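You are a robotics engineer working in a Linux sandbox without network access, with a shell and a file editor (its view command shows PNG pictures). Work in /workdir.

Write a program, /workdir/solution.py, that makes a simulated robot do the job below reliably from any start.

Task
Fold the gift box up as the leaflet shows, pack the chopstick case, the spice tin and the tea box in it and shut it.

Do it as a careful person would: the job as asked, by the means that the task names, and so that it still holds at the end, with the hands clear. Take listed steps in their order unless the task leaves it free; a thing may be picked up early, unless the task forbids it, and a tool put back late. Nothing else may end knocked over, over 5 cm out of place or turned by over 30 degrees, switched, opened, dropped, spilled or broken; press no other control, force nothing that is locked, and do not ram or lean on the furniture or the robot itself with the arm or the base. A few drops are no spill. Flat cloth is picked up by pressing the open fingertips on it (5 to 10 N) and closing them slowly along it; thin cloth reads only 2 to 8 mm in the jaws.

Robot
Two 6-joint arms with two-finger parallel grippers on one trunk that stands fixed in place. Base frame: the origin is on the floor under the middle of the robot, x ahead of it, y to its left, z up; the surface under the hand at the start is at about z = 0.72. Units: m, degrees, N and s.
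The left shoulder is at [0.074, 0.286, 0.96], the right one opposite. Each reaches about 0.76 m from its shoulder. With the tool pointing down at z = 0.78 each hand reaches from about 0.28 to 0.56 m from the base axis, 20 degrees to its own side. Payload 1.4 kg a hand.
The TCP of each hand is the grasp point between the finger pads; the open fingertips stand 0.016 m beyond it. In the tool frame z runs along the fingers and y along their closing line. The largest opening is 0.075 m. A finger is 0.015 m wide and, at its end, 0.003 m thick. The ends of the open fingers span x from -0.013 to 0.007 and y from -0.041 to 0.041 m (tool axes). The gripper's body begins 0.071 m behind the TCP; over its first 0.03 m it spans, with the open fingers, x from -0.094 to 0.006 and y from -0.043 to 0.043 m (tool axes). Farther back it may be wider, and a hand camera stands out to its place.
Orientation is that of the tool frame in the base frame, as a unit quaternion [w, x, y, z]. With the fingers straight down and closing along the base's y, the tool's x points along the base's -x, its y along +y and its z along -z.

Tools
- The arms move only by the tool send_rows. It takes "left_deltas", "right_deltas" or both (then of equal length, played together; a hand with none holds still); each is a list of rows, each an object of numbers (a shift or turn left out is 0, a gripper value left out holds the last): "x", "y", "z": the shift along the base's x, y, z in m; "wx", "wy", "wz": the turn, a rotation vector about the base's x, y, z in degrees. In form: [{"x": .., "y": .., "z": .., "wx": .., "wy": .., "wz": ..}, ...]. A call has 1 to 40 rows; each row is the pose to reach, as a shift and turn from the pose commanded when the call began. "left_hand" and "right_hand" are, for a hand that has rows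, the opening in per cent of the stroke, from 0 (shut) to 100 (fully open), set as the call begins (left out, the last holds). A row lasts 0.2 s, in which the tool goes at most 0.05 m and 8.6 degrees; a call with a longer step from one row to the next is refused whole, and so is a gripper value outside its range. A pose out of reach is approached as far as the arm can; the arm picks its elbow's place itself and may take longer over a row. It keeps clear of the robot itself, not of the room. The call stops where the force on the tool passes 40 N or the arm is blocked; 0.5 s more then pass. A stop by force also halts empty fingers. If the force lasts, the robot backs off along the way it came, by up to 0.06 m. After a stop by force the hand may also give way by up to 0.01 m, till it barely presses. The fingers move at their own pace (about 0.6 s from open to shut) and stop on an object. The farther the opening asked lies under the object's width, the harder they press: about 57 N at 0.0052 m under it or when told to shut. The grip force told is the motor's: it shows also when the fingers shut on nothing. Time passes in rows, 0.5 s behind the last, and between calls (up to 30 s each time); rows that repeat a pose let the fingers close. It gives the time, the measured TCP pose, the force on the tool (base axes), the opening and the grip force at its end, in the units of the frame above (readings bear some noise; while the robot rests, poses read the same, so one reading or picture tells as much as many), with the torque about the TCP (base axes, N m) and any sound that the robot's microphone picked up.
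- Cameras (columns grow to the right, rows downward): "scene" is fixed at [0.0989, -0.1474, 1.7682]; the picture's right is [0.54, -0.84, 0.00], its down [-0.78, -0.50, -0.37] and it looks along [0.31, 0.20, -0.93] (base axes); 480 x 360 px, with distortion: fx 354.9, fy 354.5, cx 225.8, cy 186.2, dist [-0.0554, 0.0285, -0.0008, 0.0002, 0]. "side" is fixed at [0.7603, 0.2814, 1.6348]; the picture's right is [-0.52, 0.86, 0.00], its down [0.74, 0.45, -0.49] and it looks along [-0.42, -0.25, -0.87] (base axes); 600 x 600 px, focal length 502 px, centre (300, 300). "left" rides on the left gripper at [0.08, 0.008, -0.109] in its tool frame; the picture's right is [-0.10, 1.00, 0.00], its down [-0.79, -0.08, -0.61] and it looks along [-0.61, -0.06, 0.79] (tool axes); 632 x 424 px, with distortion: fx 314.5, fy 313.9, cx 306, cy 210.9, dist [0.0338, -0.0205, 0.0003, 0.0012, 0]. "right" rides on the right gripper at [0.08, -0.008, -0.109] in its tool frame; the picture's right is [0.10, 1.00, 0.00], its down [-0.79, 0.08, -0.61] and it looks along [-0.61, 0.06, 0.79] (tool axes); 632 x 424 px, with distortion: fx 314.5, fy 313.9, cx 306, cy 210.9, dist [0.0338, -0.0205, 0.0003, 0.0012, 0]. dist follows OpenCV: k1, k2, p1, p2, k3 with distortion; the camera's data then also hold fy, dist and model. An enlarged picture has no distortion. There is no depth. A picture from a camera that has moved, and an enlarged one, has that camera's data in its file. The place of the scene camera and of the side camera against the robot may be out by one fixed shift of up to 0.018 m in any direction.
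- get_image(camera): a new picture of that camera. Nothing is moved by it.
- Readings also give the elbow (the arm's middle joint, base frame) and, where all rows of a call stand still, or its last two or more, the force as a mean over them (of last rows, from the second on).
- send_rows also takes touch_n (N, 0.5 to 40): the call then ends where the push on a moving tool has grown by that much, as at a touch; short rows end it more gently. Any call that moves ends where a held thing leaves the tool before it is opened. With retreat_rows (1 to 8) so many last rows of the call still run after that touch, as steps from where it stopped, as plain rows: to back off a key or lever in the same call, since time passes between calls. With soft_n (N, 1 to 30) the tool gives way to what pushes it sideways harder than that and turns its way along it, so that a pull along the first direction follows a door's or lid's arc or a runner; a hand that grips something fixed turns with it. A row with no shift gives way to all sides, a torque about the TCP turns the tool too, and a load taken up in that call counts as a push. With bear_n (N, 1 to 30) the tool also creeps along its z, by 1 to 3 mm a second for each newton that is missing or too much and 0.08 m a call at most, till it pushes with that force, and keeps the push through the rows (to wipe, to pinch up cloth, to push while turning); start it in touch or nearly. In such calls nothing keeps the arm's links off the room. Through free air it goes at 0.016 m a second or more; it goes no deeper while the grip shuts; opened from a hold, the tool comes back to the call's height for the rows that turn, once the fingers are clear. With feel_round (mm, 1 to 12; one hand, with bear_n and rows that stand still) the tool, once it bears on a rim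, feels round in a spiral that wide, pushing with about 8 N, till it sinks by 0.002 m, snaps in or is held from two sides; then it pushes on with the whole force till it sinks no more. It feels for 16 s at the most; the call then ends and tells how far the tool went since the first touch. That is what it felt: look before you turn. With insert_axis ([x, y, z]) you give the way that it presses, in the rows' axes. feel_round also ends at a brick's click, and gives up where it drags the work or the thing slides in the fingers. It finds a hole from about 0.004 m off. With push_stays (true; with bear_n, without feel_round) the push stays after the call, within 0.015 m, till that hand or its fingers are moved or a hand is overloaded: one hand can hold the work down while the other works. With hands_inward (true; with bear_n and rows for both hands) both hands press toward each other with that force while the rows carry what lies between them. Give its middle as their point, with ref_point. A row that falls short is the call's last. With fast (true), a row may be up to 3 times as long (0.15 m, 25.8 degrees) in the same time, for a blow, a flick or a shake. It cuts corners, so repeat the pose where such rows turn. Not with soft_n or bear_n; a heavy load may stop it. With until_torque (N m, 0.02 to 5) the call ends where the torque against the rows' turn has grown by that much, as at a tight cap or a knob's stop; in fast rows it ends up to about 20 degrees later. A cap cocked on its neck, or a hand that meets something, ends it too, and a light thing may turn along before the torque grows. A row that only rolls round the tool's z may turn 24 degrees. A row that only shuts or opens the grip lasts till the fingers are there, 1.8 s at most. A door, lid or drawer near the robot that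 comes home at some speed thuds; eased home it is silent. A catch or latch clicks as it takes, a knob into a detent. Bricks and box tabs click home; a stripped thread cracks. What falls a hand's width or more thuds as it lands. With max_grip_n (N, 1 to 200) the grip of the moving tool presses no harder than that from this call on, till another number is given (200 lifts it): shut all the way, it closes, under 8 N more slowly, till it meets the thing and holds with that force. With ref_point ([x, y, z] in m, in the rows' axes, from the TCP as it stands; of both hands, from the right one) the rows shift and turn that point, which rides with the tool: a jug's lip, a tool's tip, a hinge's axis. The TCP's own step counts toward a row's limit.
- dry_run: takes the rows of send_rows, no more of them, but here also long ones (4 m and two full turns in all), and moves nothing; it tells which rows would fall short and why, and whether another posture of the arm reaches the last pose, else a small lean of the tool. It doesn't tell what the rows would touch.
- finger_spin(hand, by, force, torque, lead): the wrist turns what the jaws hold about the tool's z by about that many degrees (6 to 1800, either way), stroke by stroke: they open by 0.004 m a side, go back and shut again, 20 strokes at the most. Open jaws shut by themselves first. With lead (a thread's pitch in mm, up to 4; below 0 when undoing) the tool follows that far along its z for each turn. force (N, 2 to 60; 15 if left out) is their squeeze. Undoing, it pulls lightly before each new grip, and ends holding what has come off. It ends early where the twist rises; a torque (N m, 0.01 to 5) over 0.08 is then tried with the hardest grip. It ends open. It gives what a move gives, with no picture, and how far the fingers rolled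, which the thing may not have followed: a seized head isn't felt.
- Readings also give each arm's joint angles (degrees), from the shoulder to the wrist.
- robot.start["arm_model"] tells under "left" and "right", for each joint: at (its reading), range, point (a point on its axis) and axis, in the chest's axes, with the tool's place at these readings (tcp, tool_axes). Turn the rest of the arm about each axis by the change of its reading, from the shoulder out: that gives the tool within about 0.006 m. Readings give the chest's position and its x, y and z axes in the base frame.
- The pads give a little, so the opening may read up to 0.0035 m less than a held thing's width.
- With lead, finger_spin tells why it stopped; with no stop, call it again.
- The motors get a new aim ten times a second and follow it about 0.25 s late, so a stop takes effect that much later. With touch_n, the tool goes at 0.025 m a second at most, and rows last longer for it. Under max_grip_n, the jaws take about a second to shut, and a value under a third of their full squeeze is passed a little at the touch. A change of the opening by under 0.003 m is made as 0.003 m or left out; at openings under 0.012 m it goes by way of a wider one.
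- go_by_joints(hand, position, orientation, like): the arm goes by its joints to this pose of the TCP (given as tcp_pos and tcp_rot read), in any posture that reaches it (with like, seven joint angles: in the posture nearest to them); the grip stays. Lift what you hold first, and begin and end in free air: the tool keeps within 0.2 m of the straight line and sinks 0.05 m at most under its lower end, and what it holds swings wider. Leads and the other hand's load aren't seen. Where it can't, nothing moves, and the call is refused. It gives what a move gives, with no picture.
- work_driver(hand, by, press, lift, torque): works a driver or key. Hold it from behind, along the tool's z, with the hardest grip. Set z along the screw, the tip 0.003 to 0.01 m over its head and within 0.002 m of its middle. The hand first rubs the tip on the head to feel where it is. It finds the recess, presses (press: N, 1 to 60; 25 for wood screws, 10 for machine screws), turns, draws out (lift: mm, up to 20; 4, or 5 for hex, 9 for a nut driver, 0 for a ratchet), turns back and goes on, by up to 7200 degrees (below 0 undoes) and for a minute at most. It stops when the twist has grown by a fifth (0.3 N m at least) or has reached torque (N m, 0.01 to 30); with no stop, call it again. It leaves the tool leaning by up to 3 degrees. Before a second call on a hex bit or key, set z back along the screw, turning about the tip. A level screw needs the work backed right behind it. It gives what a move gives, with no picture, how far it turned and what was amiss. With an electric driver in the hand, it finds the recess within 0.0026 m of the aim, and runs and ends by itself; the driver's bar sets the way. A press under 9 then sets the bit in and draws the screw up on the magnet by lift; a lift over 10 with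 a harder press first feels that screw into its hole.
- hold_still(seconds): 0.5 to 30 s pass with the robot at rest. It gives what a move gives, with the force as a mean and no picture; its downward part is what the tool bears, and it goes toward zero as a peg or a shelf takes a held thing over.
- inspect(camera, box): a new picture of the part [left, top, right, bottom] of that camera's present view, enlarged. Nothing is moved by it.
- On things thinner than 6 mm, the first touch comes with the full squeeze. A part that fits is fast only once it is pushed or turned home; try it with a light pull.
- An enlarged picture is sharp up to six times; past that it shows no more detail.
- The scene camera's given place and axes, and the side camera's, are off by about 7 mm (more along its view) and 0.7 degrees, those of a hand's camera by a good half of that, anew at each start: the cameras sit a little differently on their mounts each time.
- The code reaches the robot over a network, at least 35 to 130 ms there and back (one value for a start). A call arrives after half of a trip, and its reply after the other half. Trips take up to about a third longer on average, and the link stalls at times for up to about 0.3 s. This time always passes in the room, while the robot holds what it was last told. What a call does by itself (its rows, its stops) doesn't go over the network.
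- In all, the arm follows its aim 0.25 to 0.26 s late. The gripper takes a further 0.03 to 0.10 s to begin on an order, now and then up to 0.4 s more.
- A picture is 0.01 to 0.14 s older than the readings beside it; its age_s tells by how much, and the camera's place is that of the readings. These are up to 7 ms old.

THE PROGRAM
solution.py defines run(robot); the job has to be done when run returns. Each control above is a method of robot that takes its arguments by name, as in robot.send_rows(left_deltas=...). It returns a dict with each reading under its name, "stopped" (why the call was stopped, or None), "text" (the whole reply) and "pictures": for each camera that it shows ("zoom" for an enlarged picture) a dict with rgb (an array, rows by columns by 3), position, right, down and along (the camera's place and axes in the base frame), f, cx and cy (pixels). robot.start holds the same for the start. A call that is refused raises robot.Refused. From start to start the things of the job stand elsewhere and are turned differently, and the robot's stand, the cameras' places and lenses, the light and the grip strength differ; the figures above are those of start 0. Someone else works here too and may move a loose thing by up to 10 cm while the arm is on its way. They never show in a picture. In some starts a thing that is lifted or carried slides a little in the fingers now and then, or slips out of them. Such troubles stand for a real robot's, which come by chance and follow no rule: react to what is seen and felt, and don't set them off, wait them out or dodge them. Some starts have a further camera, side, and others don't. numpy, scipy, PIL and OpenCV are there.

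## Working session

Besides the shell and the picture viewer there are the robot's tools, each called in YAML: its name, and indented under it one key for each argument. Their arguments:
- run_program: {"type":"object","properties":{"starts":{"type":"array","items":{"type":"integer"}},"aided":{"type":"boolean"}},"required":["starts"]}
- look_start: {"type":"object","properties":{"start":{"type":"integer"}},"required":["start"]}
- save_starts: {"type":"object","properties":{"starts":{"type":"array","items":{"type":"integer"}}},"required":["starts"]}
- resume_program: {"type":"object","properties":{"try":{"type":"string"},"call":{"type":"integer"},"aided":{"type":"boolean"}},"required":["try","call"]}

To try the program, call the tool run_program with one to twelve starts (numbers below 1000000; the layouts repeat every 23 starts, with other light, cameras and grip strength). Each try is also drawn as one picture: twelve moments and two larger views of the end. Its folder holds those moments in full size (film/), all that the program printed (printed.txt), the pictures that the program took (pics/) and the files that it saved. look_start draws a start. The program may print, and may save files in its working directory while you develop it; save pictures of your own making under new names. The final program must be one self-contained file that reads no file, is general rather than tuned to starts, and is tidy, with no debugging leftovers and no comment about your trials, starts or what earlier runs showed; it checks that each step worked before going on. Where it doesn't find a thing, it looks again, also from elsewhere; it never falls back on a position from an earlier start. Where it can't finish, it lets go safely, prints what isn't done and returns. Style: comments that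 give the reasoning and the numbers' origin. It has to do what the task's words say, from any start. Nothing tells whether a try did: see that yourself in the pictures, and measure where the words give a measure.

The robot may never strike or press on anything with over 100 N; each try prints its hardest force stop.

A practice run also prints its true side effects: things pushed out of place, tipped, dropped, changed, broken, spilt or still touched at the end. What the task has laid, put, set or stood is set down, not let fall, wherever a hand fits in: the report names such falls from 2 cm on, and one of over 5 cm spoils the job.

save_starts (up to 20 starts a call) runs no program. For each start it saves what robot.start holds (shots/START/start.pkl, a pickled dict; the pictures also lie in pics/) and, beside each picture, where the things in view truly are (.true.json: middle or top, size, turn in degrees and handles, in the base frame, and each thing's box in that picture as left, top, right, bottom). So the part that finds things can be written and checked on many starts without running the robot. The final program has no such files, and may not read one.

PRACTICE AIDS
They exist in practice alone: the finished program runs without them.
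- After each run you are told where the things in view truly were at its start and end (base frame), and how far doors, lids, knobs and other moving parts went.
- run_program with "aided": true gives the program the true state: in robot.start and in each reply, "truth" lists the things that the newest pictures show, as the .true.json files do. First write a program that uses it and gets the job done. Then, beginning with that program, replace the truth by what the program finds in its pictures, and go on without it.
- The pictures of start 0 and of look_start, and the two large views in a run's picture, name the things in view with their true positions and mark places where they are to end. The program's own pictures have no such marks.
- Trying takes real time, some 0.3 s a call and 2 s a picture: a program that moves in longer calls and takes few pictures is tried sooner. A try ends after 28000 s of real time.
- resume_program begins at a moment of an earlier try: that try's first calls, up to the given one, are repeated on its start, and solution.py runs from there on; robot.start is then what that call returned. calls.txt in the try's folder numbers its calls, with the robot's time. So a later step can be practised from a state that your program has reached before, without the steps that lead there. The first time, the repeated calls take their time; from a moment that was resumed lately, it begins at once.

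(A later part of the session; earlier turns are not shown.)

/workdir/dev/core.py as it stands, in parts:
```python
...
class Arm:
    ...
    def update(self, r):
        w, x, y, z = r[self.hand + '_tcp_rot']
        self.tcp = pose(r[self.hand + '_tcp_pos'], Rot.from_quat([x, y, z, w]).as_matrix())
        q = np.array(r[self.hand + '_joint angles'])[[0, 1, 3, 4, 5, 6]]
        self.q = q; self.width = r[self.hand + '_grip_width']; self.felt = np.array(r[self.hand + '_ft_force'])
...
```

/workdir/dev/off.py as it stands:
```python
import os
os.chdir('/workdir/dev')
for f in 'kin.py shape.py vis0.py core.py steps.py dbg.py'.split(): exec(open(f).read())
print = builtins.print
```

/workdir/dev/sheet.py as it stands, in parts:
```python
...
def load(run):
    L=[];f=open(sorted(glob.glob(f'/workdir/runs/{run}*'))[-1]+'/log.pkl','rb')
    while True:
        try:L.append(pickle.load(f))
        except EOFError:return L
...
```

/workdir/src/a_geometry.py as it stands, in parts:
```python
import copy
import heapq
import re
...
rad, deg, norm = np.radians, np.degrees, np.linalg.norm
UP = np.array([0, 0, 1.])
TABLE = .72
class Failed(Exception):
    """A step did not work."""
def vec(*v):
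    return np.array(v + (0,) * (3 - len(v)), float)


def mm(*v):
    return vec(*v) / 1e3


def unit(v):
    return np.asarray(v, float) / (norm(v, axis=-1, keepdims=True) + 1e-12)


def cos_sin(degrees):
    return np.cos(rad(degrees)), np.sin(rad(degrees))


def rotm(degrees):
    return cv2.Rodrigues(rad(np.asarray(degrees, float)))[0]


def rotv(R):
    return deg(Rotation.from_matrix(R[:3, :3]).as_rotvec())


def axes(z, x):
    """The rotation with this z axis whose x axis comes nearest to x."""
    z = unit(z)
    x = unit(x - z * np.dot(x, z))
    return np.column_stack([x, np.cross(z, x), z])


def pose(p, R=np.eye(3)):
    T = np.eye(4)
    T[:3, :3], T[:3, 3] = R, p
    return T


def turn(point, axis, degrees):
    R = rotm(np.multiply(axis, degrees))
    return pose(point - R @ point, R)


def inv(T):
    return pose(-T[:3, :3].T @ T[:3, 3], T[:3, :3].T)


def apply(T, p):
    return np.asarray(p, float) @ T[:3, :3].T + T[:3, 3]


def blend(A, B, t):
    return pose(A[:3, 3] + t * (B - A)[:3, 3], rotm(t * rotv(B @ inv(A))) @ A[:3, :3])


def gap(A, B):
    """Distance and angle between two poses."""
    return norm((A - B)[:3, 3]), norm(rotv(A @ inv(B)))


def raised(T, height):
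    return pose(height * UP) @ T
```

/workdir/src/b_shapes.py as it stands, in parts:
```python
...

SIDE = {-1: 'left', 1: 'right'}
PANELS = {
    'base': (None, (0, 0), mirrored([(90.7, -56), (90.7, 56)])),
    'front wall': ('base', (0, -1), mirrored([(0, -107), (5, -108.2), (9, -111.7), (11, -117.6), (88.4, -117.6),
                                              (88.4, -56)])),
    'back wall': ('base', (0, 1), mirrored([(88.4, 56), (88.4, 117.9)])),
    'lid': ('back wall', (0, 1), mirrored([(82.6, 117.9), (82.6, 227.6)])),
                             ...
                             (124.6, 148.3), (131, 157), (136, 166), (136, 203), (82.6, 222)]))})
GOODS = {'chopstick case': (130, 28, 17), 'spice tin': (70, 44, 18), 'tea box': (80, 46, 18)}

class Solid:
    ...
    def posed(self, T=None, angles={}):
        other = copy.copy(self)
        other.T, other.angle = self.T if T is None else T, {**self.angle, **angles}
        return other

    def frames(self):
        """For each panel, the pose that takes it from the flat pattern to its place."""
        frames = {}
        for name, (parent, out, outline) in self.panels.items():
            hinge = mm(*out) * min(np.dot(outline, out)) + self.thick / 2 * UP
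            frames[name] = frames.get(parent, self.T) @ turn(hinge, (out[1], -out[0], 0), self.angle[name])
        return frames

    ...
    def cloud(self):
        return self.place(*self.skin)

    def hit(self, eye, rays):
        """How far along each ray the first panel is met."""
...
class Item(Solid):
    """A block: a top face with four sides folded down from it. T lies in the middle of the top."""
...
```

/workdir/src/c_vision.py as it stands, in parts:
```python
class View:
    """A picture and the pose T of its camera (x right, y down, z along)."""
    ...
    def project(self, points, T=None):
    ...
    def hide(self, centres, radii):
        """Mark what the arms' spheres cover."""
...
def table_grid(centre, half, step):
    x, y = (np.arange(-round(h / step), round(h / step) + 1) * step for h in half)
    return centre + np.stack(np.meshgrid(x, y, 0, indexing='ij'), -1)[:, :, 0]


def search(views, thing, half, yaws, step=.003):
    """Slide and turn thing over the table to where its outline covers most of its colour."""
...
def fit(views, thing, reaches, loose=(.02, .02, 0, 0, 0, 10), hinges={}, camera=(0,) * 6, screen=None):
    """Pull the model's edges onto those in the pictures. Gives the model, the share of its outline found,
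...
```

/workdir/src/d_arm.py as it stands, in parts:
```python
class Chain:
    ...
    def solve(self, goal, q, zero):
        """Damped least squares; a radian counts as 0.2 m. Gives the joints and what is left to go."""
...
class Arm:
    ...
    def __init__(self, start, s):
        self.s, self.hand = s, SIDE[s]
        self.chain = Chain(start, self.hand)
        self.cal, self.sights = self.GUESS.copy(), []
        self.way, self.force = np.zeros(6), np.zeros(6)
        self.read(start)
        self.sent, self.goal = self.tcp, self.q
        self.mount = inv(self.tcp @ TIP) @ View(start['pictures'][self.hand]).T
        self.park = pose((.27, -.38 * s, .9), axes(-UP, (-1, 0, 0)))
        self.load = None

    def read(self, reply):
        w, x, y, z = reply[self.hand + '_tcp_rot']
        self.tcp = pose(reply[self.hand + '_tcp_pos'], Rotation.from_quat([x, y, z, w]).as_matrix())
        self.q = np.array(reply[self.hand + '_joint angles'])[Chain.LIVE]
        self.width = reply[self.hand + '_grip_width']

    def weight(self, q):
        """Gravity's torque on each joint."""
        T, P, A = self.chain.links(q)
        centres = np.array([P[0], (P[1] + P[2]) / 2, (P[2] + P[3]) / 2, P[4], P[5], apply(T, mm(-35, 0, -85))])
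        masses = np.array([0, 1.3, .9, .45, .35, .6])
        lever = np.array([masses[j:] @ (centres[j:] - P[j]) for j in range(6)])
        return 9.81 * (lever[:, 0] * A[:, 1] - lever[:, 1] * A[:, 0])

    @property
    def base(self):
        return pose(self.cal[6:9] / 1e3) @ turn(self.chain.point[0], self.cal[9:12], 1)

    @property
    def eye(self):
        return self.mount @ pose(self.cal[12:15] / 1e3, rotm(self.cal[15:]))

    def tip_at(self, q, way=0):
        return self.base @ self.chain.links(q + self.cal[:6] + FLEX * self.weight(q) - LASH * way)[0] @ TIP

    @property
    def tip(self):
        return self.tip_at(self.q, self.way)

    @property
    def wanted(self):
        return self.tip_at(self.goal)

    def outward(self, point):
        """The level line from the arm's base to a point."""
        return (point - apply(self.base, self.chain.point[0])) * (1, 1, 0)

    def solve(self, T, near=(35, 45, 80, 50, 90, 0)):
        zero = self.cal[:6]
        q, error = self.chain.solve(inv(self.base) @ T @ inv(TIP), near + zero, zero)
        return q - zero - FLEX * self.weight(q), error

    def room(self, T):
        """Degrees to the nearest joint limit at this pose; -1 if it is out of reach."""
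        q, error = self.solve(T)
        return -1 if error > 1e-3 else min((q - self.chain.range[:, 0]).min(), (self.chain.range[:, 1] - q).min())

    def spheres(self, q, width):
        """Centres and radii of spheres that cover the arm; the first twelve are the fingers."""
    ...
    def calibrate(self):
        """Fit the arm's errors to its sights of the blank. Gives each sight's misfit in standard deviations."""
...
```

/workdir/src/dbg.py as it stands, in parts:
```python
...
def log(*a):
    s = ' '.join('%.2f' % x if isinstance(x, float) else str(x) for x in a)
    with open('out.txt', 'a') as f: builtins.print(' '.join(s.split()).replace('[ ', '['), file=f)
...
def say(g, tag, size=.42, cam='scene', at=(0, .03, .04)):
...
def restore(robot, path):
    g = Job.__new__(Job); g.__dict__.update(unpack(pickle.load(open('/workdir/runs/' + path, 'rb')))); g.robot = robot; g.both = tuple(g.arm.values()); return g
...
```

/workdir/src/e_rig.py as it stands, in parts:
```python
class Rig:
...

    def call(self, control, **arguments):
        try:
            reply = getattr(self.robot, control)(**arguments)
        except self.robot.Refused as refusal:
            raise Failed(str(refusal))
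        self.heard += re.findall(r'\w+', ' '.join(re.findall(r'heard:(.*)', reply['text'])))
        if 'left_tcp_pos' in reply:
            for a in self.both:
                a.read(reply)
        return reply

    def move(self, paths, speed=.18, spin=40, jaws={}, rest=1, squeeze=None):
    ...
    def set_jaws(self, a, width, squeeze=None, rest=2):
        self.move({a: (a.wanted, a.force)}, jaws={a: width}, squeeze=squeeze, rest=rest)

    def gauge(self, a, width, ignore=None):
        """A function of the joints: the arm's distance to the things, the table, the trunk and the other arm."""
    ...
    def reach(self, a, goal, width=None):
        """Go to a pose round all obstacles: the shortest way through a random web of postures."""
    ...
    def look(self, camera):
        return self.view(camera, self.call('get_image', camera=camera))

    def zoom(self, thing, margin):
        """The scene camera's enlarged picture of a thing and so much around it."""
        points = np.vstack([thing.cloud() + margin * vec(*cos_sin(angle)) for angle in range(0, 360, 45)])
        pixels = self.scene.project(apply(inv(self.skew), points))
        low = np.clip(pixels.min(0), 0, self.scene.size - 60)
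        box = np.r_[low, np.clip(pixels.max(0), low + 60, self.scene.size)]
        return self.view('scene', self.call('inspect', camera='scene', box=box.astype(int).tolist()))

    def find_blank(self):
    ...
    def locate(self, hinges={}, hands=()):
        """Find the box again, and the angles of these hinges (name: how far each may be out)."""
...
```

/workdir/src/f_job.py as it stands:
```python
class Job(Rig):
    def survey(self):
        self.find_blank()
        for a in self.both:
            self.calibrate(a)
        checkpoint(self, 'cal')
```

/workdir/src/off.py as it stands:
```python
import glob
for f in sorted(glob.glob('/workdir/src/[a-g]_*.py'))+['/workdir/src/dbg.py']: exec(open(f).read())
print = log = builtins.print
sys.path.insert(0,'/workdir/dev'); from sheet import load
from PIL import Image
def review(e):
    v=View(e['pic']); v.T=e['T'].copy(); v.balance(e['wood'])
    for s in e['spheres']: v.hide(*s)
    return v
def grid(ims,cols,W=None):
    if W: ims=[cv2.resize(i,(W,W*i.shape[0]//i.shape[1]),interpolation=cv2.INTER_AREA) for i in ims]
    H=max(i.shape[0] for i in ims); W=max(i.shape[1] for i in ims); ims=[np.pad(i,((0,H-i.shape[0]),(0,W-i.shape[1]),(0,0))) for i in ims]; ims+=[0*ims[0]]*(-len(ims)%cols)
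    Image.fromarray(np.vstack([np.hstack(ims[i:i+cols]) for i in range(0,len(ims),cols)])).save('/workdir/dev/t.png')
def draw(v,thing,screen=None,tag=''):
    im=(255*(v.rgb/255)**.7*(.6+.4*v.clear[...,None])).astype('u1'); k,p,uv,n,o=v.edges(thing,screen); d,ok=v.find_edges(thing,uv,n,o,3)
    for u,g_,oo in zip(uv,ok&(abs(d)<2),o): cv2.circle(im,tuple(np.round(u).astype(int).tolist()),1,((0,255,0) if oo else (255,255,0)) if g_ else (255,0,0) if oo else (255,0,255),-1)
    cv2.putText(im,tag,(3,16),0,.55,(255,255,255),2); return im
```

View /workdir/dev/t.png

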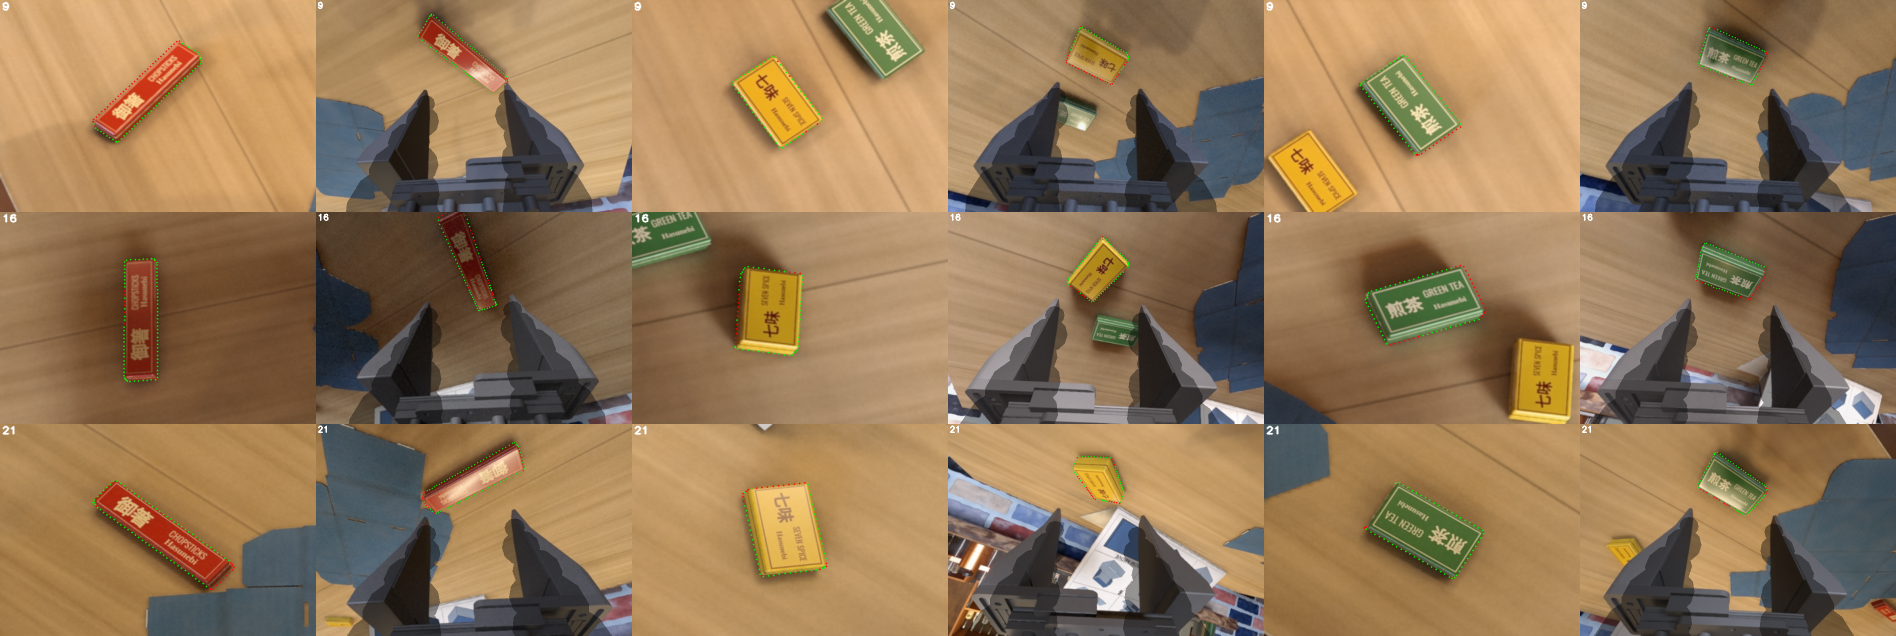

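```bash
cd /workdir
cat > src/t3.py <<'EOF'
exec(open('/workdir/src/off.py').read())
for st in (0,4,8,9,14,16,17,21):
    g=restore(None,'068_start%d/cp_cal.pkl'%st); print(st,*[np.r_[a.cal[:6],a.cal[6:9],a.cal[14]] for a in g.both],np.array(g.bounds)*100)
print(g.both[0].chain.range.tolist(), g.both[0].chain.point[0]*1e3)
g=restore(None,'068_start4/cp_cal.pkl')
A={n:90. for n in PANELS if n!='base'}; A.update({'lid':-2,'tuck flap':20,'left lid wing':0,'right lid wing':0})
g.box=g.box.posed(pose((.41,0,TABLE),rotm(-90*UP)),A); B=g.box.T
def test(a,p,long,w):
    cl=g.gauge(a,w); out=[]
    for way in (1,-1):
        for lean in range(-20,41,10):
            for roll in range(-35,36,5):
                x=way*vec(*long); R=rotm(roll*vec(*long))@axes(-UP,x)@rotm((0,-lean,0)); T=B@pose(mm(*p),R)
                r=a.room(T)
                if r>4: out.append((round(cl(a.solve(T)[0])[0]*1e3),way,lean,roll,round(r)))
    out.sort(key=lambda o:(-min(o[0],3),abs(o[3]))); print(a.hand,p,out[:7])
g.box.skin=[c[g.box.skin[0]>0] for c in g.box.skin]
L,R=g.both
for y in (10,20,28): test(L,(0,y,5),(1,0),.034)
for y in (-8,0): test(R,(30,y,5),(1,0),.052)
test(R,(-36,-12,5),(0,1),.052)
EOF
python3 src/t3.py; python3 - <<'EOF'
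import pickle,sys
sys.path.insert(0,'/workdir/dev')
EOF
grep -n "cal" /workdir/runs/006_start4/out.txt | tail -4 | cut -c1-250
```

```text
0 [ 0.4  0.8 -0.4  0.9  2.3  1.3  8.9  9.7 -3.1 -3.2] [ 0.   0.7  0.2  1.8  1.   3.2 12.6 10.1 -2.9  7.2] [ 17.2 -63.6  56.4]
4 [ -0.6   0.3   0.5  -6.3  -2.7  -0.8 -32.3  -1.4   3.6  -8.3] [-0.2  0.3  0.3  1.9 -1.2  3.5  3.5 -3.5 -1.5 -1.9] [ 16.  -59.2  59.6]
8 [ 0.3  0.5  0.8  1.3 -0.1 -1.6 14.  21.8 -1.4 -3.9] [-0.2  0.3 -0.4 -2.  -1.   2.  -9.  17.5  1.1 -9.1] [ 32.  -51.6  66.4]
9 [-0.2  0.1  0.6  0.6  0.5 -3.  10.8 -3.1 -0.2 -2.8] [ 0.3  0.4 -0.1  0.8  0.5 -2.7 13.3  3.2 -1.7 -3.4] [ 16.8 -54.4  63.6]
14 [  0.   -0.1   0.5  -1.8   0.3  -1.7 -21.5  -0.4  -1.2  -5.9] [ 0.1  0.2  0.4  1.7  0.2 -0.7 -9.2  2.2 -3.3 -2.4] [ 29.6 -54.4  65.6]
16 [ 0.2  0.9 -0.4  3.4 -1.   1.8 14.4 10.8 -5.6 -0.7] [  0.2   0.2  -0.3  -3.    3.1  -3.6 -16.3  11.5   1.8   1.5] [ 19.6 -64.4  54. ]
17 [ 0.4  0.5  0.2  4.2  2.3  0.5 -6.9 -0.8 -3.6 -3.7] [  0.1   0.7  -0.1   1.9   0.8  -0.9 -18.9   2.   -4.4   1.1] [ 19.6 -64.8  54.4]
21 [ 0.9 -0.1  0.1  0.8  2.2  2.4  5.5 -5.  -3.2  8.1] [ -0.4  -0.    0.1  -1.5  -0.2  -0.9 -12.2  -4.   -2.3  -1.4] [ 31.2 -65.6  54. ]
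[[-148.0, 173.0], [-88.0, 118.0], [18.0, 175.0], [-88.0, 88.0], [2.0, 178.0], [-118.0, 118.0]] [ 60.1 300.1 919.3]
left (0, 10, 5) [(-1, -1, 0, 15, 44), (-1, -1, 0, 20, 52), (-7, -1, 10, 25, 68), (-8, -1, 0, 25, 59), (-8, -1, 20, 25, 66), (-9, -1, 20, 20, 67), (-10, -1, -10, 15, 28)]
left (0, 20, 5) [(1, -1, 0, 20, 51), (-4, -1, 10, 25, 66), (-4, -1, 20, 25, 65), (-5, -1, 0, 25, 58), (-6, -1, 30, 25, 63), (-7, -1, 40, 25, 61), (-9, -1, 40, 30, 57)]
left (0, 28, 5) [(-4, -1, 0, 20, 50), (-4, -1, 0, 25, 57), (-4, -1, 40, 30, 59), (-5, -1, 20, 30, 64), (-5, -1, 30, 30, 61), (-6, -1, 10, 30, 66), (-9, -1, 0, 30, 61)]
right (30, -8, 5) [(-9, 1, 30, 30, 43), (-10, 1, -10, 10, 42), (-10, 1, 40, 30, 39), (-10, 1, 0, 35, 60), (-10, 1, 10, 35, 55), (-10, 1, 20, 35, 47), (-10, 1, 30, 35, 40)]
right (30, 0, 5) [(-11, 1, 0, 35, 60), (-12, 1, -10, 15, 48), (-12, 1, 0, 15, 62), (-12, 1, 30, 20, 53), (-12, 1, 10, 30, 60), (-12, 1, 20, 35, 48), (-12, 1, 30, 35, 42)]
right (-36, -12, 5) [(4, -1, 30, 5, 68), (5, -1, 30, 10, 71), (1, -1, 30, 15, 67), (0, -1, 30, 0, 65), (-2, -1, 30, 20, 62), (-3, -1, 40, 0, 56), (-4, -1, 20, -5, 52)]
2:left cal [ -0.7   0.2   1.2  -7.2  -2.5  -0.7 -21.9  -1.6   5.3  -0.3  -0.8   0.7   4.6   5.2  -8.5  -0.1   0.4   0.4] [1.7 3.4 2.9 3.  2.  1.5 3.9 4.6]
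3:right cal [-0.1  0.1  0.4  1.9 -0.9  3.6 13.3 -3.  -2.2  0.3 -0.8 -0.1 -3.9  1.6 -3.2 -0.2 -0.3  0.1] [1.8 1.8 3.8 1.9 1.5 2.8 2.2 1. ]
4:CHECKPOINT cal 47
```

```bash
cd /workdir && grep -n "def move\|def park\|def reach" -A1 dev/core.py | cut -c1-200; cat > src/f_goods.py <<'EOF'


class Packer(Rig):
    """Finds and carries the three items."""
    PLACES = {'spice tin': ((-31, 2, 20), 90), 'tea box': ((31, 2, 20), 90), 'chopstick case': ((0, 10, 37), 0)}
    LEAN = {'spice tin': 30, 'tea box': 30, 'chopstick case': 0}

    def spot(self, item, views, half):
        guess, score = search(views, item, (half, half), range(-90, 90, 6), .002)
        seen = fit(views, guess, (12, 8, 4, 3), screen=self.box)
        log('#%d spot' % self.calls, item.name, score, seen.points, seen.share, item_error(self, seen))
        if score > .1 and seen.share > .25 and seen.points > 12:
            self.items[item.name] = seen
            return seen

    def find(self, name, hands=()):
        item = self.items[name]
        if item.T is not None and self.spot(item, [self.zoom(item, .05)] + [self.look(a.hand) for a in hands], .05):
            return self.items[name]
        for a in self.both:
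            self.reach(a, a.park)
        for camera in 'scene', 'left', 'right':
            view = self.look(camera)
            guess = search([view], item.posed(pose((.5, 0, TABLE + item.height))), (.35, .62), range(0, 180, 10))[0]
            if self.spot(guess, [self.zoom(guess, .05) if camera == 'scene' else view], .04):
                return self.items[name]
        raise Failed(f'the {name} is not to be seen')

    def can_hold(self, a, item, T):
        return (min(a.room(T), a.room(raised(T, .05))) > 4
                and self.gauge(a, .075, item.name)(a.solve(T)[0])[[0, 2]].min() > -.002)

    def grasps(self, item, leans):
        for lean in leans:
            options = [(a, pose((.004 - item.height) * UP, axes(-UP, vec(way)) @ rotm((0, -lean, 0))) @ pose(mm(2)))
                       for a in self.both for way in (1, -1)]
            options.sort(key=lambda o: 300 * norm(o[0].outward(item.T[:3, 3])) - o[0].room(item.T @ o[1]))
            yield from ((a, grasp) for a, grasp in options if self.can_hold(a, item, item.T @ grasp))

    def take(self, a, item, grasp):
        self.reach(a, raised(item.T @ grasp, .045), .075)
        seen = self.find(item.name, [a])
        if np.greater(gap(item.T, seen.T), (.015, 10)).any():
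            raise Failed(f'the {item.name} has been moved')
        T = seen.T @ grasp
        self.reach(a, raised(T, .025))
        self.move({a: T}, .05)
        self.set_jaws(a, 0, 12, 6)
        if abs(a.width - item.width) > .006:
            raise Failed(f'the {item.name} was not caught')
        a.load = item.posed(inv(grasp))
        self.items[item.name] = Item(item.name)
        self.move({a: raised(T, .025)}, .08)
        say(self, 'taken')

    def put(self, a, T, height):
        self.reach(a, raised(T, height))
        if a.width < a.load.width - .006:
            raise Failed(f'the {a.load.name} has slipped out')
        say(self, 'over')
        self.move({a: raised(T, .008)}, .07, rest=0)
        self.move({a: raised(T, -.001)}, .02, rest=2)
        item, a.load = a.load.posed(T @ a.load.T), None
        self.set_jaws(a, item.width + .008, rest=3)
        say(self, 'put')
        self.move({a: raised(T, height + .01)}, .07)
        self.items[item.name] = item

    def pull(self, item):
        p = item.T[:3, 3]
        a = min(self.both, key=lambda a: norm(a.outward(p)))
        out = unit(a.outward(p))
        way = -out * np.clip(norm(a.outward(p)) - .46, .04, .2)
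        options = [pose(p, axes(lean * out - UP, -out)) for lean in (.4, .6, .8, 1)]
        T = next((T for T in options if a.room(raised(T, .025)) > 4), options[-1])
        self.reach(a, raised(T, .025), 0)
        if norm(self.find(item.name, [a]).T[:3, 3] - p) > .008:
            raise Failed(f'the {item.name} has been moved')
        self.reach(a, raised(T, .02))
        self.move({a: [T, (T, -5 * UP)]}, .03)
        end = pose(way) @ T
        self.move({a: [(T, -5 * UP - 3 * out), (end, -5 * UP - 3 * out), end, raised(end, .04)]}, .06)
        self.items[item.name] = item.posed(pose(way) @ item.T)
        say(self, 'pulled')
        self.reach(a, a.park)

    def in_way(self, item):
        points = item.cloud()
        near = (abs(points[:, 1] - self.site[1]) < .34) & (points[:, 0] < self.site[0] + .13)
        if any(self.box.angle.values()):
            return near.any()
        track = np.linspace(apply(self.box.T, mm(0, 45)), self.site, 8)
        return near.any() or norm(points[:, None] - track, axis=2).min() < .26

    def set_aside(self, item):
        others = cKDTree(np.vstack([t.cloud() for t in (self.box, *self.items.values())
                                    if t.T is not None and t.name != item.name]))
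        near, right, left = self.bounds
        spots = [item.posed(pose((x, y * np.sign(item.T[1, 3]), TABLE + item.height), rotm(yaw * UP)))
                 for x in np.arange(.3, .53, .03) for y in np.arange(.36, .49, .02) for yaw in range(0, 360, 30)]
        spots.sort(key=lambda spot: np.dot(gap(spot.T, item.T), (1, .001)))
        grasps = list(self.grasps(item, (15, 30, 0, -20)))
        for spot in spots * bool(grasps):
            points = spot.cloud()
            margin = min(points[:, 0].min() - near, points[:, 1].min() - right, left - points[:, 1].max())
            if margin > .02 and not self.in_way(spot) and others.query(points)[0].min() > .05:
                for a, grasp in grasps:
                    if self.can_hold(a, item, spot.T @ grasp) and any(self.grasps(spot, [self.LEAN[item.name]])):
                        self.take(a, item, grasp)
                        self.put(a, spot.T @ grasp, .025)
                        return self.reach(a, a.park)
        self.pull(item)

    def clear(self):
        for _ in range(8):
            blocking = [item for item in map(self.find, GOODS) if self.in_way(item)]
            if not blocking:
                return
            self.set_aside(max(blocking, key=lambda item: abs(item.T[1, 3])))
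        raise Failed('the items are still in the way')

    def pack(self, name):
        for _ in range(4):
            item = self.find(name)
            a, grasp = next(self.grasps(item, [self.LEAN[name]]), (None, None))
            if a:
                break
            self.set_aside(item)
        else:
            raise Failed(f'the {name} cannot be grasped')
        self.take(a, item, grasp)
        self.locate()
        middle, yaw = self.PLACES[name]
        way = np.sign(grasp[0, 0])
        place = pose(mm(*middle), rotm(-way * yaw * UP))
        if not yaw:
            place = turn(mm(0, -4, 20), vec(1), 15) @ place @ turn(vec(0), UP, 180 * (way != a.s))
        self.put(a, self.box.T @ place @ grasp, .098 - place[2, 3])
        self.reach(a, a.park)
        self.locate()
        self.items[name] = item.posed(self.box.T @ pose(mm(*middle), rotm(yaw * UP)))
        log('packed', apply(inv(self.box.T), self.find(name).T[:3, 3]) * 1e3)
EOF
cat > src/g_job.py <<'EOF'


class Job(Packer):
    def at(self, p, lean, camera, pad=(0,)):
        z = rotm(np.cross(vec(*lean), UP)) @ -UP
        return self.box.T @ pose(mm(*p), axes(z, vec(*camera))) @ pose(-mm(*pad))

    def push(self, *force):
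        return self.box.T[:3, :3] @ vec(*force)

    def expect(self, angles):
        self.box = self.box.posed(angles=angles)

    def rise(self, a, z):
        self.move({a: [a.wanted, raised(a.wanted, TABLE + z - a.wanted[2, 3])]})

    def let_go(self, a):
        self.move({a: a.wanted})
        self.set_jaws(a, .03)
        self.rise(a, .085)

    def survey(self):
        self.find_blank()
        for name in GOODS:
            with contextlib.suppress(Failed):
                self.find(name)
        for a in self.both:
            self.calibrate(a)
        self.home = np.mean([a.base[:3, 3] for a in self.both], 0)

    def presser(self, a, p):
        return pose(p, axes(.3 * (unit(a.outward(p)) + (0, a.s, 0)) - UP, vec(0, -a.s)))

    def drag(self):
        s = np.sign(self.box.T[1, 1])
        goal, flat = pose(self.site + mm(0, -35 * s), axes(UP, vec(s))), self.box.posed(np.eye(4))
        spots = table_grid(mm(0, 80, 2), (.2, .18), .02).reshape(-1, 3)
        for angle in range(0, 360, 45):
            spots = spots[np.isfinite(flat.hit(UP, spots + .013 * vec(*cos_sin(angle)) - UP))]
        for _ in range(8):
            self.locate()
            start = self.box.T
            if np.less(gap(start, goal), (.015, 5)).all():
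                return
            here, there = (apply(T, mm(0, 45)) for T in (start, goal))
            for share in 1, .75, .5, .3, 0:
                tracks = np.array([apply(pose((there - here) * t) @ turn(here, rotv(goal @ inv(start)), share * t)
                                         @ start, spots) for t in np.linspace(0, 1, 7)])
                room = {}
                for a in self.both:
                    out = a.outward(tracks)
                    room[a] = np.min([.24 - out[..., 1] * a.s, out[..., 0] - .19, .5 - norm(out, axis=2),
                                      tracks[..., 0] - self.bounds[0] - .03], (0, 1))
                if min(map(max, room.values())) > 0:
                    break
            paths = {}
            for a in self.both:
                track = tracks[:, room[a].argmax()]
                poses = [self.presser(a, p) for p in track]
                ways = np.gradient(track, axis=0)
                forces = 8 * (.45 * ways / (norm(ways, axis=1, keepdims=True) + 3e-4) - UP)
                paths[a] = [(poses[0], -8 * UP), *zip(poses, forces), (poses[-1], -8 * UP), poses[-1],
                            raised(poses[-1], .04)]
                self.reach(a, raised(poses[0], .02), 0)
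            log('drag', rotv(goal @ inv(start))[2], share, *[spots[r.argmax()][:2] * 1e3 for r in room.values()])
            self.locate()
            if np.less(gap(start, self.box.T), (.006, 2)).all():
                self.move({a: path[0][0] for a, path in paths.items()}, .04, rest=0)
                self.move(paths, .08)
                self.box = self.box.posed(pose(there - here) @ turn(here, rotv(goal @ inv(start)), share) @ start)
        raise Failed('the flat box does not follow the hands')

    def raise_edge(self, lifter, x, hinge, length, hold):
        holder, out, camera = self.arm[-lifter.s], vec(0, np.sign(hinge)), vec(-np.sign(self.box.T[1, 1]))

        def finger(r, z):
            return self.at(vec(x, hinge, z) + (r + 3) * out, 10 * out - 6 * camera, camera - .1 * out, (4,))

        def held(shift, z):
            return self.at(vec(x, hold, z) + shift * out, 40 * out, camera)

        def force(outward, up):
            return self.push(*outward * out + up * UP)

        for _ in range(5):
            self.reach(holder, held(0, 15), 0)
            self.reach(lifter, finger(length + 5, 20), 0)
            self.locate()
            foot = finger(length + 5, 0)
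            self.move({holder: [held(0, 2), (held(0, 2), force(0, -7))], lifter: [foot, (foot, force(0, -8))]}, .03)
            self.move({holder: (held(8, 2), force(7, -9))}, .015)
            self.move({holder: (held(5, 2), force(7, -18)), lifter: (foot, force(-8, -8))})
            crease = lifter.tip[:3, 3] - force(length, 0) / 1e3
            self.move({lifter: [(finger(length * c + 4, length * n + 1), force(-8 * c, 2 - 8 * n))
                                for c, n in map(cos_sin, range(0, 56, 11))]}, .03)
            short = length - 1e3 * norm(lifter.tip[:3, 3] - crease)
            say(self, 'lifted %.0f' % short)
            self.move({holder: (held(5, 2), force(0, -10)), lifter: [lifter.wanted, finger(length + 15, length)]}, .06)
            self.rise(holder, .02)
            if short < 7:
                return
        raise Failed('the edge slips off the finger')

    def edges(self):
        s = np.sign(self.box.T[1, 1])
        self.raise_edge(self.arm[-s], 0, 227.6, 55.2, 143)
        self.expect({'tuck flap': 20})
        self.raise_edge(self.arm[s], 28 * s, -56, 61.6, 29)
        self.expect({'front wall': 20})

    def walls(self):
        s = np.sign(self.box.T[1, 1])
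        front, back = self.arm[s], self.arm[-s]

        def behind(w, r, angle):
            c, n = cos_sin(angle)
            lean = np.interp(angle, (95, 130), (45, 36.5 - 1.5 * w))
            return self.at((20 * s, w * (56 + r * c + 4 * n), r * n - 4 * c), (0, -w * lean), (-s,), (-2,))

        self.reach(front, self.at((20 * s, -140, 40), (0, 45), (-s,)), 0)
        self.locate()
        self.move({back: [self.at((20 * s, 29, 2), (0, -40), (-s,)),
                          (self.at((20 * s, 29, 2), (0, -40), (-s,)), -10 * UP)]}, .03)
        self.move({front: [behind(-1, 80, 8), behind(-1, 52, 12)] + [behind(-1, 50, d) for d in range(25, 146, 20)]
                   + [(behind(-1, 50, 145), -7 * UP)]}, .08)
        self.move({back: [back.wanted, raised(back.wanted, .07), self.at((20 * s, 310, 50), (0, -45), (-s,))]})
        say(self, 'front')
        self.move({back: [behind(1, *m) for m in ((250, 2.6), (208, 3), (208, 10), (208, 25))]}, .08)
        say(self, 'under')
        self.move({back: [behind(1, *m) for m in ((208, 38), (206, 50), (195, 64), (170, 78), (120, 88), (52, 92),
                                                  (52, 110))]}, .12)
        self.move({back: [behind(1, 52, 128), behind(1, 52, 145), (behind(1, 52, 145), -7 * UP)]}, .05)
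        say(self, 'over')
        self.call('hold_still', seconds=15)
        for a, w, y in (back, 1, 180), (front, -1, -110):
            self.move({a: [behind(w, 51, d) for d in range(145, 84, -15)] + [self.at((0, y, 65), (0, -42 * w), (-s,))]},
                      .08)
        self.expect({'front wall': 85, 'back wall': 77, 'lid': -5})
        self.study({'front wall': 10, 'back wall': 10, 'lid': 5, 'tuck flap': 10})

    def shift(self):
        goal = pose((max(self.site[0], self.home[0] + .415), *self.site[1:]), rotm(-90 * UP))
        for _ in range(5):
            if np.less(gap(self.box.T, goal), (.012, 4)).all():
                return
            options, start = [], self.box.T
            for a in self.both:
                clearance = self.gauge(a, 0)
                for side in -1, 1:
                    grip, track = inv(start) @ self.at((25 * side, -56, 42), (0,), (side,)), []
                    for t in np.linspace(0, 1, 11):
                        B = blend(start, goal, t)
                        if (a.room(B @ grip) < 8 or a.outward(B[:3, 3]) @ B[:3, 1] < 0
                                or clearance(a.solve(B @ grip)[0])[2] < 0):
                            break
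                        track.append(B @ grip)
                        options.append((len(track), -abs(a.solve(track[0])[0] - a.q).max(), a, track, grip))
            *_, a, track, grip = max(options, key=lambda option: option[:2])
            self.reach(self.arm[-a.s], self.arm[-a.s].park)
            self.reach(a, raised(track[0], .045), .045)
            self.locate()
            if np.less(gap(start, self.box.T), (.006, 3)).all():
                self.move({a: track[0]}, .08)
                self.set_jaws(a, 0, 12, 6)
                self.move({a: track}, .1, 30)
                say(self, 'shifted %s %d' % (a.hand, len(track)))
                self.let_go(a)
                self.box = self.box.posed(track[-1] @ inv(grip))
                self.study({'front wall': 5, 'back wall': 5, 'lid': 3, 'tuck flap': 5})
        raise Failed('the box does not follow the hand')

    def ear(self, s, w):
        a = self.arm[s]

        def behind(angle, r=38, z=None):
            (c, n), t = cos_sin(angle), np.interp(angle, (40, 160), (0, 1))
            way = vec(*cos_sin(20 * t)) * (-s, w, 0)
            x, y = (r * c + 4 * n, 5 * c - r * n) if angle > 0 else (r, 5 - angle)
            T = self.at((s * (88.4 + x), w * (59 + y), z or 34 - 20 * t), (57 - 9 * t) * way, -way)
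            return turn(T[:3, 3], self.box.T[:3, 0], 10 if w > 0 else -8 * t) @ T

        self.reach(a, behind(-35, 75), 0)
        self.move({a: [behind(angle) for angle in (-35, *range(0, 161, 20))]}, .08, rest=15)
        say(self, 'ear')
        self.move({a: [behind(135, z=14), behind(110, z=16), behind(85, z=22), behind(30, 90)]}, .08)
        self.expect({f'{SIDE[s]} {END[w]} ear': 85})

    def ears(self, s):
        holder = self.arm[-s]

        def inside(z):
            return self.at((-32 * s, 0, z), (35 * s,), (-s,), (4,))

        self.reach(holder, inside(75), .056)
        self.locate()
        self.move({holder: [inside(75), inside(12)]})
        self.move({holder: [inside(2), (inside(2), -20 * UP)]}, .03)
        self.locate()
        for w in 1, -1:
            self.ear(s, w)
        self.rise(holder, .075)
        self.study({'front wall': 8, 'back wall': 8, 'lid': 3, **{f'{SIDE[s]} {end} ear': 15 for end in END.values()}})

    def astride(self, p, pitch, lean=0):
        return self.at(p, (lean,), (0, -1)) @ turn(vec(0), vec(0, 1), -pitch)

    def clamp(self, s):
        a, holder = self.arm[s], self.arm[-s]

        def end(z):
            return self.astride((-88.4 * s, 10, z), 36)

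        def prod(x, y, z):
            return self.at((x * s, y, z), (-55 * s,), (s,))

        self.reach(holder, end(78), .04)
        self.locate()
        self.move({holder: [end(78), end(14)]}, .1)
        self.move({holder: [end(5), (end(3), -10 * UP)]}, .03, jaws={holder: .025})
        self.reach(a, prod(66, -95, 40), 0)
        self.move({a: [prod(66, -60, 40), prod(66, -85, 40)]}, .05)
        self.reach(a, prod(116, 145, 100))
        self.move({a: prod(116, 88, 100)}, .06)
        self.move({holder: end(7)})
        self.set_jaws(holder, 0, 45, 5)
        self.move({a: [prod(116, 105, 100), prod(160, 105, 100)]})
        self.expect({'front wall': 87, 'back wall': 87})
        say(self, 'clamped')

    def side(self, s):
        a, holder = self.arm[s], self.arm[-s]

        def finger(x, z, lean, width=0):
            return self.astride((x * s, -3, z), 34, -lean * s) @ pose(mm(0, -s * width / 2))

        def behind(r, angle):
            c, n = cos_sin(angle)
            return finger(90.7 + r * c + 4 * n, r * n - 4 * c, 45)

        def over(angle, width, lean):
            (c, n), r = cos_sin(angle), np.interp(angle, (60, 180), (26, 42))
            return (finger(89 - r * n + 3 * c, 63 + r * c + 2 * n, lean, width),
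                    90 / r * self.push(-s * max(c, 0), 0, -n))

        def jaws(x, z, lean):
            return self.astride((x * s, 10, z), 38, lean * s)

        self.set_jaws(holder, 0, 45)
        self.locate()
        self.reach(a, behind(155, 8), 0)
        level = holder.wanted
        self.move({holder: (turn(apply(self.box.T, mm(-91 * s)), self.box.T[:3, 1], -8 * s) @ level, -4 * UP)}, spin=10)
        self.move({a: behind(113, 8)}, .06)
        self.move({holder: (level, -12 * UP), a: behind(113, 12)}, spin=10)
        self.move({a: [behind(113, 20), behind(113, 30)]}, .06)
        say(self, 'under')
        self.move({a: [behind(*m) for m in ((113, 45), (108, 60), (94, 75), (88, 85), (88, 93))]}, .08)
        say(self, 'up')
        self.move({a: [over(25, 0, 45), over(45, 0, 35), over(55, 0, 20), over(65, 0, 5)]}, .05)
        for width in 14, 28, 42:
            self.move({a: over(65, width, 5)}, jaws={a: width / 1e3}, rest=0)
        say(self, 'open')
        self.move({a: [over(80, 42, 8), over(98, 42, 10), over(115, 42, 10)]}, .05)
        self.move({a: over(135, 36, 0)}, .08, jaws={a: .036})
        say(self, 'in')
        self.move({a: jaws(70, 14, 4)}, .05, jaws={a: .044})
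        self.move({a: jaws(78, 10, 6)}, .03, jaws={a: .027})
        self.heard.clear()
        self.move({a: jaws(89, 12, 6)}, .03, jaws={a: 0}, squeeze=30, rest=6)
        say(self, 'shut')
        self.expect({f'{SIDE[s]} {part}': 90 for part in ('outer wall', 'wall top', 'inner wall')})
        self.let_go(holder)
        self.reach(holder, holder.park)
        T, axis = self.astride((88.4 * s, 12, 8), 38), self.push(0, -s)
        for lean in 9, 12, 15, 18:
            if self.heard.count('click') < 2:
                self.move({a: (turn(apply(self.box.T, mm(85 * s, 0, 35)), axis, lean) @ T, -15 * UP, 1.4 * axis)},
                          spin=15, squeeze=25, rest=3)
                say(self, 'pry')
        self.move({a: [(T, -15 * UP), T]}, spin=15)
        if self.heard.count('click') < 2:
            raise Failed('the tabs have not clicked')

    def wing(self, s, fold=165):
        a, holder = self.arm[s], self.arm[-s]

        def grip():
            return self.box.frames()['tuck flap'] @ pose(mm(-52 * s, 262, .8), axes((.87 * s, -.5, 0), vec(0, 1)))

        def behind(angle, width, r=35, force=0):
            c, n = cos_sin(angle)
            T = pose(mm(s * (82.6 + r * c + 2 * n), 178, r * n - 2 * c - width / 2),
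                     axes((-.94 * s, -.34, 0), vec(0, -1)))
            return lid @ T, force * lid[:3, :3] @ (-s * n, 0, max(c, 0))

        self.reach(holder, grip() @ pose(-.05 * UP), .05)
        self.locate()
        self.move({holder: [grip() @ pose(-.05 * UP), grip()]}, .08)
        self.set_jaws(holder, 0, 20, 5)
        self.move({holder: (grip(), -8 * UP)})
        say(self, 'held', at=(0, .05, .12))
        lid = self.box.frames()['lid']
        self.reach(a, behind(-20, 42, 70)[0], .042)
        self.move({a: [behind(-25, 42, 42), behind(0, 42, 38)]
                   + [behind(angle, 42, force=2) for angle in (25, 50, 75, 95, 115)]}, .06)
        for angle in 132, 148, fold:
            width = 35 * cos_sin(angle)[1] + 2
            self.move({a: behind(angle, width, force=2)}, .08, jaws={a: width / 1e3}, rest=10 * (angle == fold))
        say(self, 'pinch', at=(0, .05, .12))
        self.move({a: behind(140, 28)}, .1, jaws={a: .028}, rest=0)
        self.move({a: [behind(115, 45), behind(90, 45), behind(50, 45, 50)]}, .08, jaws={a: .045})
        self.expect({f'{SIDE[s]} lid wing': 90})
        self.move({holder: holder.wanted})
        self.set_jaws(holder, .04)
        self.move({holder: holder.wanted @ pose(-.05 * UP)}, .1)
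        self.study({'lid': 5, 'tuck flap': 10, f'{SIDE[s]} lid wing': 15})

    def shut(self):
        a = self.arm[1]
        lid0, tuck0 = self.box.angle['lid'], self.box.angle['tuck flap']

        def touch(panel, r, lid, tuck, pitch, pad, force):
            R = rotm(pitch * self.box.T[:3, 0]) @ self.at((0,), (-25,), (1,))[:3, :3]
            p = apply(self.box.posed(angles={'lid': lid, 'tuck flap': tuck}).frames()[panel], mm(0, 227.6 + r))
            return pose(p, R) @ pose(-mm(*pad)), -force * UP

        def edge(lid, tuck, force):
            return touch('tuck flap', 55, lid0 + lid, max(tuck, tuck0), 52, (-5, 34.5, -17), force)

        def face(lid, tuck, pitch, width, force):
            return touch('tuck flap', 35, lid, tuck, pitch, (2, width / 2 + 1), force)

        def top(lid, pitch, width, force):
            return touch('lid', -35, lid, 0, pitch, (2, -width / 2), force)

        self.reach(a, raised(edge(0, 0, 0)[0], .02), .056)
        self.locate()
        for width, path in (
                (56, [edge(0, 0, 0), edge(2, tuck0 + 5, 1), edge(4, 40, 2), edge(6, 52, 2.5), edge(7, 62, 2.5)]),
                (56, [face(lid0 + 8, 75, 42, 56, 2), face(lid0 + 10, 90, 28, 56, 1.5),
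                      face(lid0 + 13, 102, 14, 56, 1.5), face(10, 112, 0, 56, 1.5), face(20, 112, 0, 56, 1.5)]),
                (46, [face(25, 112, 0, 46, 1.5)]),
                (37, [face(30, 114, 0, 37, 1.5)] + [face(lid, 114, lid - 33, 37, 1) for lid in (35, 45, 54)]),
                (37, [face(lid, 114, lid - 33, 37, 1) for lid in (60, 67)] + [top(70, 20, 37, 2), top(74, 0, 37, 2)]),
                (48, [top(80, 0, 48, 3), top(86, 0, 48, 4), top(92, 0, 48, 6)])):
            self.move({a: path}, .04, 20, jaws={a: width / 1e3}, squeeze=200)
            say(self, 'shut', at=(0, 0, .1), cam='side', size=.34)
        self.call('hold_still', seconds=6)
        self.move({a: [a.wanted, raised(a.wanted, .05)]}, .05)
        self.expect({'lid': 90, 'tuck flap': 90})
        self.study({'lid': 5})
EOF
rm src/f_job.py
python3 - <<'EOF'
import re
def sub(f,a,b):
    s=open('/workdir/src/'+f).read(); assert s.count(a)==1,(f,a,s.count(a)); open('/workdir/src/'+f,'w').write(s.replace(a,b))
sub('a_geometry.py','import copy\n','import contextlib\nimport copy\n')
sub('b_shapes.py',"SIDE = {-1: 'left', 1: 'right'}\n","SIDE = {-1: 'left', 1: 'right'}\nEND = {-1: 'front', 1: 'back'}\n")
sub('g_job.py',"        self.home = np.mean([a.base[:3, 3] for a in self.both], 0)\n","")
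sub('e_rig.py',"    def call(self, control","""    @property
    def home(self):
        return mm(*np.mean([a.cal[6:8] for a in self.both], 0))

    @property
    def site(self):
        return vec(max(self.home[0] + .385, self.bounds[0] + .1), self.home[1], TABLE)

    def call(self, control""")
sub('d_arm.py',"self.park = pose((.27, -.38 * s, .9), axes(-UP, (-1, 0, 0)))","self.park = pose((.25, -.5 * s, .93), axes((.1, .35 * s, -1), vec(-.5, -s)))")
EOF
cat > src/ed.py <<'EOF'
def sub(f,a,b):
    import glob; f=glob.glob('/workdir/src/'+f+'*.py')[0]
    s=open(f).read(); assert s.count(a)==1,(f,a,s.count(a)); open(f,'w').write(s.replace(a,b))
def redef(f,name,new):
    import glob,re; f=glob.glob('/workdir/src/'+f+'*.py')[0]; s=open(f).read()
    m=re.search(r'^( {0,4})def %s\(.*\n((\1 .*)?\n)*'%name,s,re.M); old=m[0]; tail=len(old)-len(old.rstrip('\n'))
    open(f,'w').write(s.replace(old,new.strip('\n')+'\n'*tail if new else ''))
EOF
cat > src/t3.py <<'EOF'
exec(open('/workdir/src/off.py').read())
g=restore(None,'068_start9/cp_cal.pkl'); e=load('068_start9')[0]; ims=[]
for P in ((.27,.38,.9),(.25,.5,.93),(.18,.58,.95)):
    v=View(e['pic']); v.T=e['T']
    for a in g.both:
        T=pose((P[0],-P[1]*a.s,P[2]),axes((.1,.35*a.s,-1),vec(-.5,-a.s))); q=a.solve(T)[0]; print(a.room(T),q,g.gauge(a,0)(q)*1e3); v.hide(*a.spheres(q,0))
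    im=(v.rgb*(.5+.5*v.clear[...,None])).astype('u1')
    for p in table_grid(vec(.4,0,TABLE),(.2,.5),.1).reshape(-1,3): cv2.circle(im,tuple(v.project(p).astype(int).tolist()),2,(0,255,0),-1)
    ims.append(im)
grid(ims,3)
EOF
python3 src/t3.py
```

```text
91:    def move(self, paths, v=0.18, w=40, grip={}, rest=1, least=1, **kw):
92-        def marks(path):
--
150:    def reach(self, a, goal, width=None, v=.2):
151-        clearance = self.gauge(a, max(a.width, width or 0))
--
179:def park(a):
180-    return pose([.27, .36 * a.s, .9], DOWN)
22.680718567449844 [-27.   -6.1 124.   65.3  70.3 -87.8] [252.5 180.6  66.7 496.6]
22.32803440045916 [-28.3  -7.1 124.9  65.7  70.5 -88.4] [284.7 180.6  67.2 495.8]
6.094245109210604 [ -50.2    7.9  102.9   79.7   73.9 -111.9] [359.7 211.3  99.9 526.8]
5.335650726018628 [ -51.7    7.1  103.6   80.    74.  -112.7] [388.2 211.3 100.3 526.7]
-1 [ -64.    15.4   88.9   88.    80.7 -118. ] [409.6 231.7 127.7 543.6]
-1 [ -65.1   14.8   89.5   88.1   81.  -118. ] [394.4 231.7 127.1 543.4]
```

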